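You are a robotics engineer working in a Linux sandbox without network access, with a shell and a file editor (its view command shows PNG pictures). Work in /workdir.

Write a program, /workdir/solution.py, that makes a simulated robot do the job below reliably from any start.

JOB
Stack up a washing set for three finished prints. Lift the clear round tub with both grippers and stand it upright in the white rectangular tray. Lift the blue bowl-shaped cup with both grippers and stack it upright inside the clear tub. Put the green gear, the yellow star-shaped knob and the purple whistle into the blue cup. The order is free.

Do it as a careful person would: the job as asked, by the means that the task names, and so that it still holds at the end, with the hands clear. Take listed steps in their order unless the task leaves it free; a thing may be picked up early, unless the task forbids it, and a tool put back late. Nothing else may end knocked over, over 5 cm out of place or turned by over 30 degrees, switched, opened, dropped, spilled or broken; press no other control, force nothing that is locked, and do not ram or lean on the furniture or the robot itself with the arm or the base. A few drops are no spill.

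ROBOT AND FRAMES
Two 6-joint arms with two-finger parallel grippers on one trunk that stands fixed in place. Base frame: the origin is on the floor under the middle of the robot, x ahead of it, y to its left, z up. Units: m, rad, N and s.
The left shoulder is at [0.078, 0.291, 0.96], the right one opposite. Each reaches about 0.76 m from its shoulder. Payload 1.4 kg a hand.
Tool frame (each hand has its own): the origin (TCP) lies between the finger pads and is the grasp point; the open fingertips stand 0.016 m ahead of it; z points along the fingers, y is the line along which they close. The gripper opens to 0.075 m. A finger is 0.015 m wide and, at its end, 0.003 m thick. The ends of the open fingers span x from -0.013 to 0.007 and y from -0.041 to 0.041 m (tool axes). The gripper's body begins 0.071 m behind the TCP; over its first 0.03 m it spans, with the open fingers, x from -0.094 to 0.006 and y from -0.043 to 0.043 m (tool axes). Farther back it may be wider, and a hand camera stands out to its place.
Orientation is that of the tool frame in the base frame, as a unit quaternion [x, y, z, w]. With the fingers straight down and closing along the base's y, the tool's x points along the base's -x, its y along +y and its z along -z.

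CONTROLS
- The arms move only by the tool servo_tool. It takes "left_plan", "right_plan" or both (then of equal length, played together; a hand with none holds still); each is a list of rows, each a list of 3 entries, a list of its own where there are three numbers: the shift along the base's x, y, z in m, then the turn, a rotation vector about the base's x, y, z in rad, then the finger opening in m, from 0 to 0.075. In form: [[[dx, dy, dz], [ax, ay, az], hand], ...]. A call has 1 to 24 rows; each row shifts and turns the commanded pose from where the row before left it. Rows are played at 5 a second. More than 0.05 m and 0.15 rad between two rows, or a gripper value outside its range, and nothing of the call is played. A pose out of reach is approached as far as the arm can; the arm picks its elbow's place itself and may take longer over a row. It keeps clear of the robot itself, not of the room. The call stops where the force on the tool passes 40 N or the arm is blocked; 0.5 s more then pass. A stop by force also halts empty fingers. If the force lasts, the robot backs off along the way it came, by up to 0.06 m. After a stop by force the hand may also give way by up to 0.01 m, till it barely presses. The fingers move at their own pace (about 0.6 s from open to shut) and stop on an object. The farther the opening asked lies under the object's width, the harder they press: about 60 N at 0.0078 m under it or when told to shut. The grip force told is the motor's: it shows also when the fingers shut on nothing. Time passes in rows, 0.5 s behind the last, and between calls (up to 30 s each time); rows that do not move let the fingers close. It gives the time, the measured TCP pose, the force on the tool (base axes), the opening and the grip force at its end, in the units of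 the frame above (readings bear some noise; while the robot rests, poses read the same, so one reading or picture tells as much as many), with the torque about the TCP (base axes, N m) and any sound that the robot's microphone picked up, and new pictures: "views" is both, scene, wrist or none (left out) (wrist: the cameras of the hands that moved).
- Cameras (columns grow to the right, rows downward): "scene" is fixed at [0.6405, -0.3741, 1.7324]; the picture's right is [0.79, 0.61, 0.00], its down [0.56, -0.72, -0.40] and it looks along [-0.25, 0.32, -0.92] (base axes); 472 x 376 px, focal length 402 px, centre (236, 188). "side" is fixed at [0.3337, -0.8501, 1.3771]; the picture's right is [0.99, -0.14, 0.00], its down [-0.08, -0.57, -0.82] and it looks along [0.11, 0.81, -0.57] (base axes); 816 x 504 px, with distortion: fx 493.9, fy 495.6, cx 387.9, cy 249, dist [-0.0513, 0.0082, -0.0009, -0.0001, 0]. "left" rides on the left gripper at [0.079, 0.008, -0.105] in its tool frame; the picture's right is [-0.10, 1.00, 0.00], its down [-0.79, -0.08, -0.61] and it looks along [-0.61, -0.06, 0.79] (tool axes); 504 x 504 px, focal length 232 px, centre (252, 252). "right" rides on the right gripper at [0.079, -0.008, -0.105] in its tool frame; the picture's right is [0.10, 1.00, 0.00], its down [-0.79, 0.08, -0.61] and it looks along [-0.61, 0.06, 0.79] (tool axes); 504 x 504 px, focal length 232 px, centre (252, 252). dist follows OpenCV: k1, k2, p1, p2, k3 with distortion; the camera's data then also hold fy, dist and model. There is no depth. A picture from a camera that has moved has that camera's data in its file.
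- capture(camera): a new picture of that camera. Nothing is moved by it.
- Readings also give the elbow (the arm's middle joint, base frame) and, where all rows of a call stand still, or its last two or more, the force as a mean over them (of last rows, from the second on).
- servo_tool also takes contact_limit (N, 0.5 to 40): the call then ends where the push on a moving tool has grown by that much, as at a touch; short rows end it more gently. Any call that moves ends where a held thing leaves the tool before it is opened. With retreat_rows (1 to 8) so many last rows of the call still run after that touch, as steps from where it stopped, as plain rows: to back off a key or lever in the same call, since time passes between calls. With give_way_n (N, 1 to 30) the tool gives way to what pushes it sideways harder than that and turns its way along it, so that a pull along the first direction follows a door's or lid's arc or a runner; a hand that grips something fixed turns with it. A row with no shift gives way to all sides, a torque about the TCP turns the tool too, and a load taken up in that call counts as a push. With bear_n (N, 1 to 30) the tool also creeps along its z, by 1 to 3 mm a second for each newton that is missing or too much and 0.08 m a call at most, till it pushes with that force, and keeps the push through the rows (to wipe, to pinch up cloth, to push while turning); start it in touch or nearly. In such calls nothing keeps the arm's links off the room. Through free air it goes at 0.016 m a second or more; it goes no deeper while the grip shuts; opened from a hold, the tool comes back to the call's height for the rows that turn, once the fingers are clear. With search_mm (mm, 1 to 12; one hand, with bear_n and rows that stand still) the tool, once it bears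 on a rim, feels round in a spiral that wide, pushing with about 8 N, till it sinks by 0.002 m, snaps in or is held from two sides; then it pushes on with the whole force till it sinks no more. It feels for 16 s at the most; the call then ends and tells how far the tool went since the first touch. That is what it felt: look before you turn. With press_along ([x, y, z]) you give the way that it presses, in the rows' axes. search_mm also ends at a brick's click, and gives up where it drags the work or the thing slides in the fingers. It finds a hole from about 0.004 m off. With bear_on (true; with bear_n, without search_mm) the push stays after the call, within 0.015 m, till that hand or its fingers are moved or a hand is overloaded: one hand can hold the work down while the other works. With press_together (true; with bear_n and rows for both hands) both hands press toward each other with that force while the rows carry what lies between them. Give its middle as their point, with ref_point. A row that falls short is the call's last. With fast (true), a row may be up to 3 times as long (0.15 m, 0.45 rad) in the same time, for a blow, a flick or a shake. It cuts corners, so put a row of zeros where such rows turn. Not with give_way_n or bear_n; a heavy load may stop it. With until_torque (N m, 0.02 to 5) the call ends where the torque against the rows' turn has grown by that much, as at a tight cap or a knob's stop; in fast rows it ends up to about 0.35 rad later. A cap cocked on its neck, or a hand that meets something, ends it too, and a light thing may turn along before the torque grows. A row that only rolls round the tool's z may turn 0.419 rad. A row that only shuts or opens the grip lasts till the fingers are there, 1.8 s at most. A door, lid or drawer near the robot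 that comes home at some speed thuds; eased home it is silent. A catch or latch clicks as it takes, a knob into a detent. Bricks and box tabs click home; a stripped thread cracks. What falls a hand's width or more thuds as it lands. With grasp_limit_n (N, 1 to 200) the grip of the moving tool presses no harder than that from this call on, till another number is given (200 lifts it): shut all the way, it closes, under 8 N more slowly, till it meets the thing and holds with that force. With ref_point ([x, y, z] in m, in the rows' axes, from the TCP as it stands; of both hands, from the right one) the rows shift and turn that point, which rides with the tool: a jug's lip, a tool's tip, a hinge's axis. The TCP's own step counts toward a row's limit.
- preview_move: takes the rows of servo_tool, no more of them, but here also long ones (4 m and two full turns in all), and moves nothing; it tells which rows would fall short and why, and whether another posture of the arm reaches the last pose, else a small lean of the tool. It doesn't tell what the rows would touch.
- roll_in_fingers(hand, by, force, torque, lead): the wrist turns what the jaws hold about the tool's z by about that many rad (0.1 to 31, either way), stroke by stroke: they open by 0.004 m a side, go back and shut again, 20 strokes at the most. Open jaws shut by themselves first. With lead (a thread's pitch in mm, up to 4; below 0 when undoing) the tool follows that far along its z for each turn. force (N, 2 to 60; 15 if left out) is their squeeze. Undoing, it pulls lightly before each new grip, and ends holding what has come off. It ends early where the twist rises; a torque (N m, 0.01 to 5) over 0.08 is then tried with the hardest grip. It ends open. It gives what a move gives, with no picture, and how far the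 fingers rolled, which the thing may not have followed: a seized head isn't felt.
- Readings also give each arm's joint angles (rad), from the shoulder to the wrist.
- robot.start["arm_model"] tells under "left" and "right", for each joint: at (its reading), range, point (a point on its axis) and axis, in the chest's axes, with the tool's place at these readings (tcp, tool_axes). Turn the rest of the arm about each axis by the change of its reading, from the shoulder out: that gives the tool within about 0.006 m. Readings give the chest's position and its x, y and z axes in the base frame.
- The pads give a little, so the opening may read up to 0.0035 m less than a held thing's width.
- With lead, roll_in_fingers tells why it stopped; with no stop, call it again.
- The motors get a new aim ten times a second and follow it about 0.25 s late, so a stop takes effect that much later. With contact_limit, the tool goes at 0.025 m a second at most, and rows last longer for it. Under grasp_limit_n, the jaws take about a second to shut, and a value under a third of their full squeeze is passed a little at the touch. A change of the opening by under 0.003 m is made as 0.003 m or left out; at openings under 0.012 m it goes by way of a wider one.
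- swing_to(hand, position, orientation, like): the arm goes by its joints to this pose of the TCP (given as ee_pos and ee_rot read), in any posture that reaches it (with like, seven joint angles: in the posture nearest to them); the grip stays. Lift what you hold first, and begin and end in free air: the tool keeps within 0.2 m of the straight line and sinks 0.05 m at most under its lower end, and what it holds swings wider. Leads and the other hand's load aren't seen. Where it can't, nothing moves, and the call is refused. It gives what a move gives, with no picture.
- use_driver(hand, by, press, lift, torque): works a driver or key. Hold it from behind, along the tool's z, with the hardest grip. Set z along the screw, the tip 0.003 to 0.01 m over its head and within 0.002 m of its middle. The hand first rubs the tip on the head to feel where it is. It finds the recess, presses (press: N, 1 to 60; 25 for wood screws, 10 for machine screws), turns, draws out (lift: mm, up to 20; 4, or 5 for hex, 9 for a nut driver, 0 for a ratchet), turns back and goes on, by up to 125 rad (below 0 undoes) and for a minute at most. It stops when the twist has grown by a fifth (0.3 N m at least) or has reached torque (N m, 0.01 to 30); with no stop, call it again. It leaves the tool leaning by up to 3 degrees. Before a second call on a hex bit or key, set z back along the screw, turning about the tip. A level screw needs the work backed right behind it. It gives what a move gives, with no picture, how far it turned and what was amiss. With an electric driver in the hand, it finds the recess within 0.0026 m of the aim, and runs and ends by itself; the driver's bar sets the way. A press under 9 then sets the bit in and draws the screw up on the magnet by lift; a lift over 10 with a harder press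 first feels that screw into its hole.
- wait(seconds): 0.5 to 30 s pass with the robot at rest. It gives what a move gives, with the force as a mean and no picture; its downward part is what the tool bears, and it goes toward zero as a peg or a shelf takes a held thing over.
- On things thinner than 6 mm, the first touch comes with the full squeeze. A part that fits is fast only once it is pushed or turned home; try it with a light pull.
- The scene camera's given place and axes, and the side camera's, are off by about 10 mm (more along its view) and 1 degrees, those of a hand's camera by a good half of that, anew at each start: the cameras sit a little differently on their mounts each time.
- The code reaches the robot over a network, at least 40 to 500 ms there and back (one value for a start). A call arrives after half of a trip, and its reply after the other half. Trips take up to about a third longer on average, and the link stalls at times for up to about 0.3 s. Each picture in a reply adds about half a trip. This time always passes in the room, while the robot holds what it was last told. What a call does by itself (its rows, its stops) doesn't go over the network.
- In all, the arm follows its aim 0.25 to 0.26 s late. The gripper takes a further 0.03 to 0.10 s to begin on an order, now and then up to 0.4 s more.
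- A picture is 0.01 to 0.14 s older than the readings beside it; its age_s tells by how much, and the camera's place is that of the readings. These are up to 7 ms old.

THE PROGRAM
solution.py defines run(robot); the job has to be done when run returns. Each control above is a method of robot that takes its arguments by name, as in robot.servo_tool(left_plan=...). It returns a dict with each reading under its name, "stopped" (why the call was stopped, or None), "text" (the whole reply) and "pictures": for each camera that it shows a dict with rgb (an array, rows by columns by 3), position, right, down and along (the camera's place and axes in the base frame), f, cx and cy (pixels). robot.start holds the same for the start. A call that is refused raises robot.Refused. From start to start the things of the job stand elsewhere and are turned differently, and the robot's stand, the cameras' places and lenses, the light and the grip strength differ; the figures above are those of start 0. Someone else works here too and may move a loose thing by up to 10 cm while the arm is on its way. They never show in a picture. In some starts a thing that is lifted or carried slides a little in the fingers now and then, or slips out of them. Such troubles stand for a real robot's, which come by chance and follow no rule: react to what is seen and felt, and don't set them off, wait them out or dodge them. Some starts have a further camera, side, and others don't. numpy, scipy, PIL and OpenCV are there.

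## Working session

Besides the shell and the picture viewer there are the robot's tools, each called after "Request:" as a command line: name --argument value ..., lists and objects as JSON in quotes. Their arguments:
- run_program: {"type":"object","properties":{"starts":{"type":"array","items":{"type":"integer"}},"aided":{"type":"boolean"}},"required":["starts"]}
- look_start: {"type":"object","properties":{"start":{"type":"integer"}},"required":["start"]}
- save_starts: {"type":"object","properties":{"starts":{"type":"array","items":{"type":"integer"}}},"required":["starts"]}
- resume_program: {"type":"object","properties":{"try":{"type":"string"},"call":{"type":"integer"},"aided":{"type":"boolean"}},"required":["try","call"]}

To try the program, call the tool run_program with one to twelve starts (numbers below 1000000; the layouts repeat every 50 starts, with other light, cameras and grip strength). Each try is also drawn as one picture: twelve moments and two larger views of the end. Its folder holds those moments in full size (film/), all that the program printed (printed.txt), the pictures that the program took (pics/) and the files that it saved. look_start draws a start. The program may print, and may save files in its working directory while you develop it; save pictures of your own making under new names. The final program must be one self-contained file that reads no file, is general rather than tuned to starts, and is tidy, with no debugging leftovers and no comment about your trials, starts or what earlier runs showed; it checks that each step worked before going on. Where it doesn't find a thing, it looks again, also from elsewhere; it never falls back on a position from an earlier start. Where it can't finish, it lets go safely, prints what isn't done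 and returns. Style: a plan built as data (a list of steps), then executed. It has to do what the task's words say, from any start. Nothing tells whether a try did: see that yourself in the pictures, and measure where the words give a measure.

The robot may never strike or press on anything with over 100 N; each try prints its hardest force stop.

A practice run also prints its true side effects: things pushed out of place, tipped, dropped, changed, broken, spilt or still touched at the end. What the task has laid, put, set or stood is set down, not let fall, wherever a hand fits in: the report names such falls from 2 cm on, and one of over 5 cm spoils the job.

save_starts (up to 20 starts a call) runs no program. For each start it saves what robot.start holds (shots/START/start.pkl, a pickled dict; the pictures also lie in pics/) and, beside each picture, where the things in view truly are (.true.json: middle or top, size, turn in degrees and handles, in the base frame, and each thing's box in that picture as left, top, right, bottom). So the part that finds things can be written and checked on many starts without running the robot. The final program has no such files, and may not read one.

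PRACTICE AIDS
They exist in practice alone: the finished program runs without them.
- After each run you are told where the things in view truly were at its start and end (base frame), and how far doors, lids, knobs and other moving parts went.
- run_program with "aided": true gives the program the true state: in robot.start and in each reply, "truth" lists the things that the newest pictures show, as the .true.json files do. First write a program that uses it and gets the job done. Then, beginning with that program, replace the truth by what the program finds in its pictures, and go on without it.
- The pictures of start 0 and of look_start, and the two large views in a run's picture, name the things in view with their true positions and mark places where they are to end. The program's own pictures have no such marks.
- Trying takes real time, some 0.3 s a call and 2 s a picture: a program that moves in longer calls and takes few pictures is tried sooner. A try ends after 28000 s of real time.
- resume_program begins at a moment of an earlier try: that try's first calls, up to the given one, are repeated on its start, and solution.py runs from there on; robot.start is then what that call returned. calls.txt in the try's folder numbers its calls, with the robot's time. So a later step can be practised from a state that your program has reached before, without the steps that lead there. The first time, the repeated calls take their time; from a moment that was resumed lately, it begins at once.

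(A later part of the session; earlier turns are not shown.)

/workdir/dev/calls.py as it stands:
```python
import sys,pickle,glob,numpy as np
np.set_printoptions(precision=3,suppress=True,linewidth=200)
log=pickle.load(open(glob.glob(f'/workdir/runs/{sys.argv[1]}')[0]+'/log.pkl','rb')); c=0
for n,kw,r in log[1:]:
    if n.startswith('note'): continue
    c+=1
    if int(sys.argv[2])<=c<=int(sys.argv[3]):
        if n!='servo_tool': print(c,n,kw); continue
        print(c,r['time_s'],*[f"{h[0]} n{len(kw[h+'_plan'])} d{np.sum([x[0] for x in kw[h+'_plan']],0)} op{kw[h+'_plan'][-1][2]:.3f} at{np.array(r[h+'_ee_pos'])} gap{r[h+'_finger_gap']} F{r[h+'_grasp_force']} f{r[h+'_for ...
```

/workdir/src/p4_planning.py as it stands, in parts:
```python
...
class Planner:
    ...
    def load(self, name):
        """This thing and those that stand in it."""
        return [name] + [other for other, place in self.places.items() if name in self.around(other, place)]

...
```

```bash
cd /workdir && python3 dev/show.py 013_start0 2 | head -90; python3 dev/calls.py 013_start0 50 75
```

```text
== /workdir/runs/013_start0
5        scene cup[-10  18] gea[-12  17] kno[-10  13] tra[-9 10] tub[-11  15] whi[-10  17] 
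7        left cup[ 5 -3] gea[ 5 -2] kno[ 4 -3] tra[ 4 -4] tub[ 3 -2] whi[ 6 -3] 
9        left gea[ 4 -4] kno[ 4 -6] tub[ 3 -4] MISS cup tray whistle
12        right cup[ 4 -3] gea[ 4 -3] kno[ 4 -3] tub[ 3 -3] whi[ 6 -4] MISS tray
14        right cup[ 6 -2] gea[ 5 -1] tub[ 4 -2] whi[ 7 -2] MISS knob tray
16        scene cup[ 6 -2] gea[ 5 -1] kno[ 4 -2] tra[ 3 -3] tub[ 4 -2] whi[ 7 -2] 
16 32s carry gear [0.442 0.085]->[0.579 0.175] z3 T0 ['l h-50 t25 l0'] c0.1
18    confirm gear
19        left cup[ 6 -2] gea[ 5 -1] whi[ 7 -2] MISS knob tray tub
24    confirm cup
25        left cup[ 5 -1] kno[ 4 -2] tub[ 4 -2] MISS tray whistle
29      release at [0.576, 0.175, 0.763] foot 4 tilt 0 gap [0.0169]
34        scene cup[ 8 -5] kno[ 4 -2] tra[ 3 -4] tub[ 4 -2] whi[ 6 -2] MISS gear
34 66s carry whistle [0.464 0.192]->[0.578 0.176] z19 T0 ['l h-30 t25 l0'] c0.1
36    confirm whistle
37        left cup[ 8 -5] kno[ 4 -2] whi[ 7 -2] MISS tray tub
45    confirm cup
46        left cup[ 8 -5] tra[ 4 -4] tub[ 4 -2] MISS knob
50      release at [0.572, 0.18, 0.78] foot 22 tilt 0 gap [0.0234]
55        scene cup[ 5 -3] kno[ 4 -3] tra[ 4 -4] tub[ 4 -2] MISS gear whistle
55 102s carry knob [ 0.466 -0.14 ]->[0.578 0.176] z33 T0 ['l h-50 t35 l0'] c0.6
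57    confirm knob
58        left kno[ 4 -2] tra[ 3 -4] MISS cup tub
68    confirm cup
69        left cup[ 4 -2] MISS tray tub
74      release at [0.579, 0.178, 0.801] foot 37 tilt 0 gap [0.0385]
79        scene cup[ 4 -2] tra[ 3 -4] tub[ 3 -1] MISS gear knob whistle
81        left cup[ 4 -2] tub[ 4 -1] MISS knob tray
83        left cup[ 4 -1] MISS knob tray tub
85        left cup[ 4 -1] tub[ 3 -1] MISS knob tray
87        left cup[ 4 -1] tub[ 3 -1] MISS knob tray
90        right tra[ 2 -5] MISS cup knob tub
92        right tra[ 2 -4] tub[ 2 -2] MISS cup knob
95        right cup[ 4 -2] tub[ 3 -2] MISS knob tray
96   !! not found: knob
97        scene cup[ 4 -2] tra[ 2 -3] tub[ 3 -2] MISS gear knob whistle
99        left cup[ 4 -2] tub[ 3 -2] MISS knob tray
101        left cup[ 4 -2] MISS knob tray tub
103        left cup[ 4 -2] tub[ 3 -2] MISS knob tray
105        left cup[ 4 -2] tub[ 3 -2] MISS knob tray
108        right tra[ 2 -4] MISS cup knob tub
110        right tra[ 1 -4] tub[ 2 -3] MISS cup knob
113        right cup[ 4 -3] tub[ 2 -3] MISS knob tray
114   !! not found: knob
115        scene cup[ 4 -3] tra[ 1 -4] tub[ 2 -3] MISS gear knob whistle
117        left cup[ 4 -3] tub[ 2 -3] MISS knob tray
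119        left cup[ 4 -3] MISS knob tray tub
121        left cup[ 4 -3] tub[ 2 -3] MISS knob tray
123        left cup[ 4 -3] tub[ 2 -3] MISS knob tray
126        right tra[ 1 -4] MISS cup knob tub
128        right tra[ 0 -4] tub[ 2 -4] MISS cup knob
131        right cup[ 4 -3] tub[ 2 -4] MISS knob tray
132   !! not found: knob
133        scene cup[ 4 -3] tra[ 0 -3] tub[ 2 -4] MISS gear knob whistle
135        left cup[ 4 -3] tub[ 2 -4] MISS knob tray
137        left cup[ 4 -3] MISS knob tray tub
139        left cup[ 4 -3] tub[ 2 -4] MISS knob tray
141        left cup[ 3 -3] tub[ 2 -4] MISS knob tray
144        right tra[ 0 -4] MISS cup knob tub
146        right tra[ 0 -4] tub[ 1 -4] MISS cup knob
148        right cup[ 3 -4] tub[ 1 -4] MISS knob tray
149   !! not found: knob
150        scene cup[ 3 -4] tra[ 0 -3] tub[ 1 -4] MISS gear knob whistle
152        left cup[ 3 -4] tub[ 2 -4] MISS knob tray
154        left cup[ 3 -4] MISS knob tray tub
156        left cup[ 3 -4] tub[ 2 -4] MISS knob tray
158        left cup[ 3 -4] tub[ 1 -4] MISS knob tray
161        right tra[-1 -4] MISS cup knob tub
163        right tra[-1 -4] tub[ 1 -4] MISS cup knob
165        right cup[ 3 -4] tub[ 1 -4] MISS knob tray
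166   !! not found: knob
167        scene cup[ 3 -4] tra[-1 -3] tub[ 1 -4] MISS gear knob whistle
169        left cup[ 3 -4] tub[ 1 -4] MISS knob tray
171        left cup[ 3 -4] MISS knob tray tub
173        left cup[ 3 -4] tub[ 1 -4] MISS knob tray
175        left cup[ 3 -4] tub[ 1 -4] MISS knob tray
178        right tra[-1 -4] MISS cup knob tub
180        right tra[-1 -4] tub[ 1 -5] MISS cup knob
182        right cup[ 3 -4] tub[ 1 -5] MISS knob tray
183   !! not found: knob
184        scene cup[ 3 -4] tra[-2 -4] tub[ 1 -5] MISS gear knob whistle
186        left cup[ 3 -4] tub[ 1 -5] MISS knob tray
188        left cup[ 3 -4] MISS knob tray tub
190        left cup[ 3 -4] tub[ 1 -5] MISS knob tray
192        left cup[ 3 -4] tub[ 1 -5] MISS knob tray
195        right tra[-2 -4] MISS cup knob tub
197        right tra[-2 -4] tub[ 1 -5] MISS cup knob
199        right cup[ 3 -4] tub[ 1 -5] MISS knob tray
200 359s slide cup [0.576 0.175]->[0.485 0.125] z0 T0 ['l h-90 t20 l7'] c0.0
50 capture {'camera': 'scene'}
51 94.9 l n3 d[0. 0. 0.] op0.032 at[0.58  0.173 0.786] gap0.0324 F0.1 f[-0.2, 0.0, 3.0]  
52 96.8 l n6 d[ 0.006 -0.002  0.049] op0.032 at[0.579 0.173 0.812] gap0.0324 F0.1 f[-0.6, -1.0, -3.0]  
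53 98.5 l n5 d[-0.002  0.     0.07 ] op0.032 at[0.576 0.174 0.883] gap0.0324 F0.1 f[0.1, 0.0, -2.3]  
54 102.4 l n16 d[-0.337  0.16   0.112] op0.032 at[0.245 0.332 1.004] gap0.0324 F0.0 f[3.1, -0.2, 1.4]  
55 capture {'camera': 'scene'}
56 108.5 l n24 d[ 0.215 -0.47  -0.126] op0.040 at[ 0.46  -0.134  0.884] gap0.0403 F0.0 f[1.9, -2.9, 2.9]  
57 110.0 l n4 d[ 0.001  0.004 -0.049] op0.040 at[ 0.46  -0.134  0.84 ] gap0.0403 F0.1 f[0.6, -0.2, 1.6]  
58 capture {'camera': 'left'}
59 111.9 l n4 d[-0.002 -0.006 -0.02 ] op0.040 at[ 0.458 -0.138  0.816] gap0.0403 F0.0 f[1.3, -0.9, 1.1]  
60 113.6 l n5 d[ 0.001  0.002 -0.036] op0.040 at[ 0.459 -0.137  0.782] gap0.0403 F0.0 f[1.0, -0.9, 1.0]  
61 114.7 l n2 d[ 0.002 -0.003  0.012] op0.040 at[ 0.459 -0.138  0.78 ] gap0.0403 F0.1 f[0.2, -1.0, -1.7]  
62 115.8 l n2 d[ 0.001 -0.001  0.005] op0.040 at[ 0.46  -0.137  0.782] gap0.0403 F0.1 f[5.8, -7.5, -3.7]  
63 117.3 l n3 d[0. 0. 0.] op0.000 at[ 0.459 -0.138  0.781] gap0.0385 F21.5 f[1.8, -1.0, -0.7]  
64 120.8 l n14 d[-0.002  0.004  0.097] op0.000 at[ 0.458 -0.135  0.889] gap0.0385 F22.3 f[0.9, -0.2, -0.3]  
65 122.0 l n2 d[ 0.    -0.002  0.006] op0.000 at[ 0.459 -0.138  0.901] gap0.0385 F22.7 f[3.9, -2.4, 0.9]  
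66 123.2 l n2 d[0.001 0.001 0.005] op0.000 at[ 0.459 -0.136  0.894] gap0.0385 F21.7 f[8.2, -10.4, -0.3]  
67 128.7 l n24 d[ 0.112  0.31  -0.01 ] op0.000 at[0.57  0.172 0.892] gap0.0385 F21.6 f[-7.3, 0.8, -1.1]  
68 129.8 l n2 d[0.002 0.006 0.   ] op0.000 at[0.573 0.178 0.892] gap0.0385 F22.3 f[-0.7, -1.1, 0.1]  
69 capture {'camera': 'left'}
70 131.3 l n2 d[-0.001  0.005  0.001] op0.000 at[0.573 0.182 0.889] gap0.0385 F21.8 f[2.5, -0.1, -0.3]  
71 132.4 l n2 d[-0.004 -0.002 -0.013] op0.000 at[0.57  0.181 0.886] gap0.0385 F21.6 f[2.1, -0.5, 2.3]  
72 135.3 l n11 d[ 0.001  0.    -0.076] op0.000 at[0.575 0.181 0.813] gap0.0385 F21.8 f[1.5, 0.1, 2.9]  
73 136.4 l n2 d[-0.003 -0.    -0.004] op0.000 at[0.575 0.18  0.812] gap0.0385 F21.8 f[3.3, -1.3, 4.2]  
74 capture {'camera': 'scene'}
75 138.0 l n3 d[0. 0. 0.] op0.024 at[0.576 0.18  0.812] gap0.0385 F21.6 f[2.5, 0.3, 2.9]  
```

```bash
cd /workdir && python3 dev/rp.py 013_start0:all:58n:69n:81n && python3 - <<'E'
import pickle,numpy as np
log=pickle.load(open('/workdir/runs/013_start0/log.pkl','rb'));c=0
for n,kw,r in log[1:]:
    if n.startswith('note'): continue
    c+=1
    if c in (55,58,69,74,79,81):
        for t in r.get('truth',[]):
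            if 'knob' in t['name']: print(c,t)
E
```

```text
55 {'name': 'printed knob', 'centre': [0.462, -0.137, 0.763], 'size': [0.041, 0.041, 0.026], 'yaw': -32.0, 'tilt': 0, 'foot_top_z': [0.75, 0.776]}
58 {'name': 'printed knob', 'centre': [0.462, -0.137, 0.763], 'size': [0.041, 0.041, 0.026], 'yaw': -32.0, 'tilt': 0, 'foot_top_z': [0.75, 0.776]}
69 {'name': 'printed knob', 'centre': [0.576, 0.174, 0.879], 'size': [0.041, 0.041, 0.026], 'yaw': -36.0, 'tilt': 1, 'foot_top_z': [0.866, 0.892]}
74 {'name': 'printed knob', 'centre': [0.579, 0.178, 0.801], 'size': [0.041, 0.041, 0.026], 'yaw': -35.0, 'tilt': 0, 'foot_top_z': [0.787, 0.814]}
79 {'name': 'printed knob', 'centre': [0.244, 0.332, 0.989], 'size': [0.041, 0.041, 0.026], 'yaw': 17.0, 'tilt': 35, 'foot_top_z': [0.964, 1.014]}
81 {'name': 'printed knob', 'centre': [0.541, 0.187, 0.942], 'size': [0.041, 0.041, 0.026], 'yaw': 2.0, 'tilt': 16, 'foot_top_z': [0.923, 0.962]}
```

View /workdir/v/a.png

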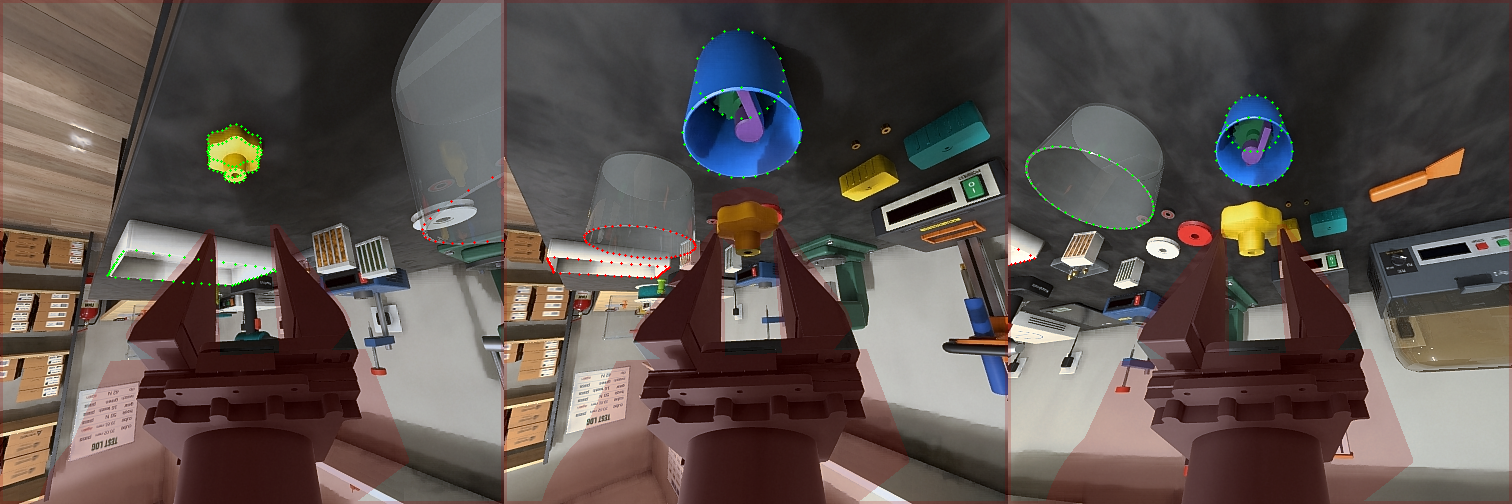

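```bash
cd /workdir && python3 dev/show.py 013_start7 1 | head -40; grep -n -i "left the tool" -r runs/013_start7/*.txt | head; cat dev/tc.py | head -50; ls runs/013_start7
```

```text
== /workdir/runs/013_start7
16 36s carry gear [ 0.493 -0.042]->[0.642 0.236] z9 T0 ['l h-10 t30 l0'] c1.5
30      release at [0.65, 0.234, 0.769] foot 10 tilt 0 gap [0.0166]
35 81s carry whistle [0.464 0.148]->[0.641 0.236] z26 T22 ['l h-40 t35 l0'] c1.0
48      release at [0.64, 0.234, 0.784] foot 26 tilt 0 gap [0.023]
53 120s carry knob [ 0.551 -0.17 ]->[ 0.5   -0.055] z0 T0 ['r h-20 t20 l0'] c0.0
63      release at [0.509, -0.061, 0.763] foot 0 tilt 0 gap [0.0166]
68 157s carry knob [ 0.504 -0.056]->[0.64  0.237] z33 T0 ['l h-30 t35 l0'] c0.5
85      release at [0.651, 0.234, 0.801] foot 37 tilt 1 gap [0.017]
90 205s slide cup [0.639 0.239]->[0.515 0.08 ] z0 T0 ['l h-60 t25 l7'] c0.1
99      release at [0.522, 0.078, 0.781] foot 0 tilt 1 gap [0.0026]
104 241s slide tub [ 0.654 -0.116]->[ 0.53  -0.055] z0 T0 ['r h-30 t40 l3'] c0.8
111      release at [0.54, -0.066, 0.796] foot 0 tilt 1 gap [0.0026]
116 272s carry cup [0.515 0.082]->[ 0.538 -0.062] z20 T15 ['l h-30 t35 l-7', 'r h-7 t30 l12'] c9.3
128   !! the tub does not show where it was
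133      release at [0.522, 0.078, 0.781] foot -1 tilt 2 gap [0.0035, 0.0026]
138 323s slide tub [ 0.541 -0.115]->[ 0.545 -0.055] z0 T0 ['r h-68 t20 l3'] c0.0
145      release at [0.553, -0.064, 0.796] foot 0 tilt 1 gap [0.0042]
150 352s carry cup [0.515 0.08 ]->[ 0.551 -0.061] z19 T15 ['l h-30 t35 l-7', 'r h-7 t25 l12'] c8.8
168      release at [0.556, -0.065, 0.799] foot 17 tilt 1 gap [0.0035, 0.0032]
173 400s slide tray [ 0.556 -0.318]->[ 0.545 -0.235] z0 T0 ['r h4 t15 l0'] c0.0
181      release at [0.554, -0.243, 0.77] foot 0 tilt 0 gap [0.0026]
186 429s carry tub [ 0.547 -0.063]->[ 0.512 -0.241] z3 T0 ['l h-30 t60 l-3', 'r h-15 t20 l3'] c3.0
197   !! stopped in row 8 (right hand): the held thing left the tool; the commanded pose is now the measured one
204      release at [0.548, -0.063, 0.795] foot 0 tilt 0 gap [0.0022, 0.0]
228   !! not found: cup
248   !! not found: cup
268   !! not found: cup
288   !! not found: cup
308   !! not found: cup
328   !! not found: tub, cup
348   !! not found: tub, cup
366   !! not found: tub
384   !! not found: tub
402   !! not found: tub
420   !! not found: tub
438   !! not found: tub
456 984s slide tray [ 0.539 -0.248]->[ 0.555 -0.32 ] z0 T1 ['r h3 t15 l0'] c0.0
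466      release at [0.569, -0.311, 0.77] foot 0 tilt 0 gap [0.0026]
runs/013_start7/printed.txt:2:stand the tub in the tray: stopped in row 8 (right hand): the held thing left the tool; the commanded pose is now the measured one
import sys; sys.argv=sys.argv[:1]
exec(open('/workdir/dev/tv.py').read().split("if __name__")[0])
out=[];LAY={}
for run in DATA:
    o=[o for o in load(run) if o['tag']=='park'][0]; M=Model(pickle.load(open(run+'/log.pkl','rb'))[0][2]); P=mk(M,o)
    M.observe('scene',P,THINGS); c=M.camera('scene'); pl={n:M.place(n) for n in M.known}
    B=map_bench(P,c,pl); G=bench_grid(.004,.75); print(run[-7:],len(pl),np.degrees(heading_of(B.inward)).round(),B.edge.round(3))
    LAY[int(run.split('start')[1])]=(pl,(B.inward,B.edge,B.clutter))
    px=c.project(G).astype(np.float32); v=cv2.remap(P.rgb,px[...,0],px[...,1],1)[:,:,::-1]; v[B.clutter==0]=v[B.clutter==0]*.5+[0,0,127]
    v[abs(B.from_edge(G))<.002]=[0,255,0]
    out.append(cv2.resize(v[::-1,::-1],None,fx=1.2,fy=1.2))
pickle.dump(LAY,open('/workdir/dev/lay.pkl','wb'))
cv2.imwrite('/workdir/v/a.png',np.vstack([np.hstack(out[i:i+4]) for i in(0,4,8)]).astype(np.uint8))
calls.txt
film
film.png
log.pkl
pics
printed.txt
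solution.py
```

```bash
cd /workdir && python3 dev/calls.py 013_start7 186 208; python3 dev/calls.py 013_start7 116 134;  python3 - <<'E'
import pickle,numpy as np
log=pickle.load(open('/workdir/runs/013_start7/log.pkl','rb'));c=0
for n,kw,r in log[1:]:
    if n.startswith('note'): continue
    c+=1
    if c in (197,): print(r['text']); print([k for k in r])
E
```

```text
186 capture {'camera': 'scene'}
187 435.4 l n21 d[ 0.319 -0.347 -0.087] op0.028 at[ 0.575 -0.013  0.921] gap0.0282 F0.0 f[-3.3, 1.8, 0.3] r n21 d[ 0.283  0.218 -0.091] op0.028 at[ 0.536 -0.116  0.91 ] gap0.0275 F0.1 f[-6.3, -3.7, -1.1]  
188 436.8 l n2 d[-0.001  0.004 -0.019] op0.028 at[ 0.577 -0.012  0.908] gap0.0282 F0.1 f[0.8, 0.4, 1.8]  
189 capture {'camera': 'left'}
190 capture {'camera': 'right'}
191 440.1 l n4 d[ 0.001 -0.    -0.023] op0.028 at[ 0.577 -0.013  0.885] gap0.0282 F0.0 f[-0.3, 0.2, 1.0] r n4 d[-0.001 -0.001 -0.024] op0.028 at[ 0.537 -0.116  0.885] gap0.0275 F0.1 f[2.7, 0.3, 2.1]  
192 442.1 l n5 d[-0.     0.    -0.036] op0.028 at[ 0.578 -0.013  0.849] gap0.0282 F0.1 f[0.4, -0.3, 2.1] r n5 d[-0.001 -0.001 -0.038] op0.028 at[ 0.537 -0.115  0.851] gap0.0275 F0.0 f[4.1, 1.4, 0.8]  
193 444.8 l n3 d[0. 0. 0.] op0.000 at[ 0.578 -0.015  0.85 ] gap0.0026 F29.9 f[0.0, -0.8, 0.9] r n3 d[0. 0. 0.] op0.000 at[ 0.536 -0.114  0.849] gap0.0042 F29.0 f[-4.6, -1.3, 0.4]  
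194 447.4 l n8 d[ 0.003 -0.001  0.08 ] op0.000 at[ 0.575 -0.013  0.905] gap0.0026 F30.0 f[-0.6, 0.0, -3.3] r n8 d[0.002 0.    0.067] op0.000 at[ 0.533 -0.114  0.903] gap0.0042 F28.8 f[-1.4, -0.7, -1.8]  
195 448.8 l n2 d[ 0.003 -0.001  0.006] op0.000 at[ 0.577 -0.013  0.911] gap0.0026 F30.0 f[-1.9, 0.7, -2.8] r n2 d[ 0.004 -0.001  0.014] op0.000 at[ 0.536 -0.115  0.909] gap0.0042 F29.5 f[-7.9, -3.3, -4.9]  
196 450.2 r n2 d[-0.003  0.001 -0.002] op0.000 at[ 0.535 -0.114  0.91 ] gap0.0042 F29.3 f[5.4, 2.1, -0.6]  
197 453.1 l n15 d[-0.044 -0.177 -0.023] op0.000 at[ 0.552 -0.101  0.897] gap0.0026 F29.8 f[0.4, -0.6, -0.2] r n15 d[-0.036 -0.183 -0.007] op0.000 at[ 0.517 -0.211  0.91 ] gap0.0 F45.3 f[-1.5, -0.7, -0.5] stopped in row 8 (right hand): the held thing left the tool; the commanded pose is now the measured one 
198 456.2 r n10 d[0.    0.    0.045] op0.000 at[ 0.517 -0.21   0.958] gap0.0 F44.6 f[-4.0, -0.9, -1.4]  
199 459.5 r n12 d[-0.262 -0.121  0.043] op0.000 at[ 0.259 -0.331  0.999] gap0.0 F44.3 f[1.7, 0.3, 1.6]  
200 461.1 l n3 d[ 0.001 -0.001  0.024] op0.000 at[ 0.55  -0.099  0.897] gap0.0026 F30.2 f[4.8, -3.2, -3.1]  
201 464.4 l n11 d[ 0.019  0.093 -0.008] op0.000 at[ 0.566 -0.007  0.891] gap0.0026 F29.5 f[4.3, -2.3, -2.3]  
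202 465.8 l n2 d[ 0.006 -0.003  0.018] op0.000 at[ 0.571 -0.01   0.907] gap0.0026 F29.7 f[3.6, -2.4, -3.6]  
203 468.7 l n9 d[-0.008  0.003 -0.092] op0.000 at[ 0.571 -0.012  0.849] gap0.0022 F29.9 f[-1.2, -0.1, 2.9]  
204 capture {'camera': 'scene'}
205 471.6 l n3 d[0. 0. 0.] op0.028 at[ 0.571 -0.012  0.85 ] gap0.0282 F0.1 f[-1.2, -1.1, 1.0] r n3 d[0. 0. 0.] op0.028 at[ 0.258 -0.331  0.999] gap0.0282 F0.1 f[1.6, 1.1, 0.1]  
206 473.9 l n6 d[ 0.003 -0.003  0.051] op0.028 at[ 0.57  -0.012  0.878] gap0.0282 F0.1 f[0.0, 0.1, -2.7] r n6 d[0.004 0.    0.029] op0.028 at[ 0.258 -0.331  1.028] gap0.0282 F0.0 f[-2.9, 0.6, -2.6]  
207 475.6 l n4 d[-0.001  0.001  0.044] op0.028 at[ 0.569 -0.011  0.922] gap0.0282 F0.1 f[-0.5, -0.6, -1.8]  
208 480.6 l n20 d[-0.315  0.343  0.072] op0.028 at[0.259 0.33  1.005] gap0.0282 F0.0 f[2.8, -0.5, 0.9]  
116 capture {'camera': 'scene'}
117 281.1 l n20 d[ 0.284 -0.217 -0.114] op0.028 at[0.537 0.116 0.893] gap0.0285 F0.1 f[-4.2, 1.9, -0.8] r n20 d[ 0.259  0.376 -0.099] op0.028 at[0.511 0.041 0.903] gap0.0275 F0.1 f[-5.0, -3.4, 0.4]  
118 282.5 l n2 d[-0.001  0.003 -0.019] op0.028 at[0.537 0.117 0.875] gap0.0285 F0.0 f[-5.8, 2.5, -1.7] r n2 d[-0.003 -0.001 -0.023] op0.028 at[0.511 0.042 0.885] gap0.0275 F0.0 f[0.2, -0.1, 1.1]  
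119 capture {'camera': 'left'}
120 capture {'camera': 'right'}
121 285.7 l n4 d[-0.    -0.001 -0.025] op0.028 at[0.539 0.116 0.855] gap0.0285 F0.1 f[-0.2, -0.6, 0.3] r n4 d[-0.001  0.004 -0.021] op0.028 at[0.51  0.046 0.863] gap0.0275 F0.0 f[-1.2, -1.1, 1.3]  
122 287.8 l n5 d[-0.     0.    -0.036] op0.028 at[0.54  0.117 0.818] gap0.0285 F0.0 f[-2.3, 1.6, 2.2] r n5 d[ 0.002 -0.003 -0.036] op0.028 at[0.511 0.046 0.826] gap0.0275 F0.0 f[0.0, 0.2, 1.7]  
123 290.9 l n3 d[0. 0. 0.] op0.000 at[0.539 0.114 0.816] gap0.0038 F25.6 f[0.2, -1.3, 1.3] r n3 d[0. 0. 0.] op0.000 at[0.51  0.048 0.825] gap0.0029 F25.2 f[-1.8, -0.4, 1.6]  
124 294.6 l n14 d[ 0.002 -0.     0.128] op0.000 at[0.538 0.115 0.928] gap0.0038 F25.2 f[-6.1, 0.2, -4.4] r n14 d[0.001 0.001 0.114] op0.000 at[0.51  0.047 0.934] gap0.0026 F24.5 f[-6.7, -5.3, -2.3]  
125 298.0 l n12 d[ 0.007 -0.142 -0.015] op0.000 at[ 0.546 -0.026  0.929] gap0.0038 F24.9 f[-6.3, 4.7, -1.6] r n12 d[ 0.034 -0.148  0.009] op0.000 at[ 0.543 -0.1    0.931] gap0.0026 F24.3 f[5.1, 3.5, 0.7]  
126 capture {'camera': 'left'}
127 capture {'camera': 'right'}
128 capture {'camera': 'scene'}
129 301.8 l n2 d[-0.     0.003  0.005] op0.000 at[ 0.547 -0.024  0.929] gap0.0038 F25.3 f[-1.1, 0.4, -0.2] r n2 d[ 0.     0.002 -0.002] op0.000 at[ 0.543 -0.099  0.931] gap0.0026 F24.4 f[6.7, 2.2, 1.7]  
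130 306.2 l n17 d[-0.008  0.141  0.002] op0.000 at[0.538 0.114 0.925] gap0.0038 F24.2 f[2.2, -2.3, -1.9] r n17 d[-0.035  0.146 -0.013] op0.000 at[0.51  0.047 0.929] gap0.0026 F24.0 f[-4.1, -2.3, -1.4]  
131 307.6 l n2 d[0.002 0.003 0.003] op0.000 at[0.538 0.115 0.926] gap0.0038 F24.2 f[5.6, -3.7, -0.4] r n2 d[ 0.001 -0.002  0.003] op0.000 at[0.511 0.046 0.931] gap0.0026 F24.6 f[-6.5, -3.6, -1.8]  
132 311.8 l n16 d[-0.002 -0.004 -0.125] op0.000 at[0.539 0.114 0.819] gap0.0035 F22.5 f[0.3, -0.3, 3.1] r n16 d[-0.002  0.    -0.115] op0.000 at[0.51  0.047 0.824] gap0.0026 F24.1 f[-3.5, -1.8, 2.6]  
133 capture {'camera': 'scene'}
134 314.2 l n3 d[0. 0. 0.] op0.010 at[0.539 0.114 0.817] gap0.0093 F0.0 f[-0.5, -0.9, 2.7] r n3 d[0. 0. 0.] op0.010 at[0.51  0.047 0.823] gap0.0096 F0.0 f[-3.8, -2.2, 1.5]  
time_s: 453.1
left_ee_pos: [0.5516, -0.1013, 0.8967]
left_ee_rot: [0.233, 0.839, -0.146, 0.47]
left_force: [0.4, -0.6, -0.2]
left_moment: [0.0, -0.05, 0.01]
left_finger_gap: 0.0026
left_grasp_force: 29.8
left_joint angles: [0.709, 0.824, 0.0, 1.314, -0.021, 1.688, 0.099]
left_elbow: [0.2219, 0.161, 1.1391]
right_ee_pos: [0.517, -0.2108, 0.9097]
right_ee_rot: [0.15, 0.968, 0.005, 0.2]
right_force: [-1.5, -0.7, -0.5]
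right_moment: [0.0, 0.01, 0.04]
right_finger_gap: 0.0
right_grasp_force: 45.3
right_joint angles: [0.195, 0.567, 0.0, 1.381, 0.81, 1.696, 0.478]
right_elbow: [0.2192, -0.2692, 1.1829]
left joints allow a turn about the tool's z of: [2.094, -1.92]
right joints allow a turn about the tool's z of: [1.571, -2.618]
chest position: [-0.0001, 0.0001, 0.9601]
chest axes: [[1.0, 0.0, 0.0], [0.0, 1.0, 0.0], [0.0, 0.0, 1.0]]
stopped in row 8 (right hand): the held thing left the tool; the commanded pose is now the measured one
['stopped', 'text', 'time_s', 'left_ee_pos', 'left_ee_rot', 'left_force', 'left_moment', 'left_finger_gap', 'left_grasp_force', 'left_joint angles', 'left_elbow', 'right_ee_pos', 'right_ee_rot', 'right_force', 'right_moment', 'right_finger_gap', 'right_grasp_force', 'right_joint angles', 'right_elbow', "left joints allow a turn about the tool's z of", "right joints allow a turn about the tool's z of", 'chest position', 'chest axes', 'stopped in row 8 (right hand)', 'truth', 'pictures']
```

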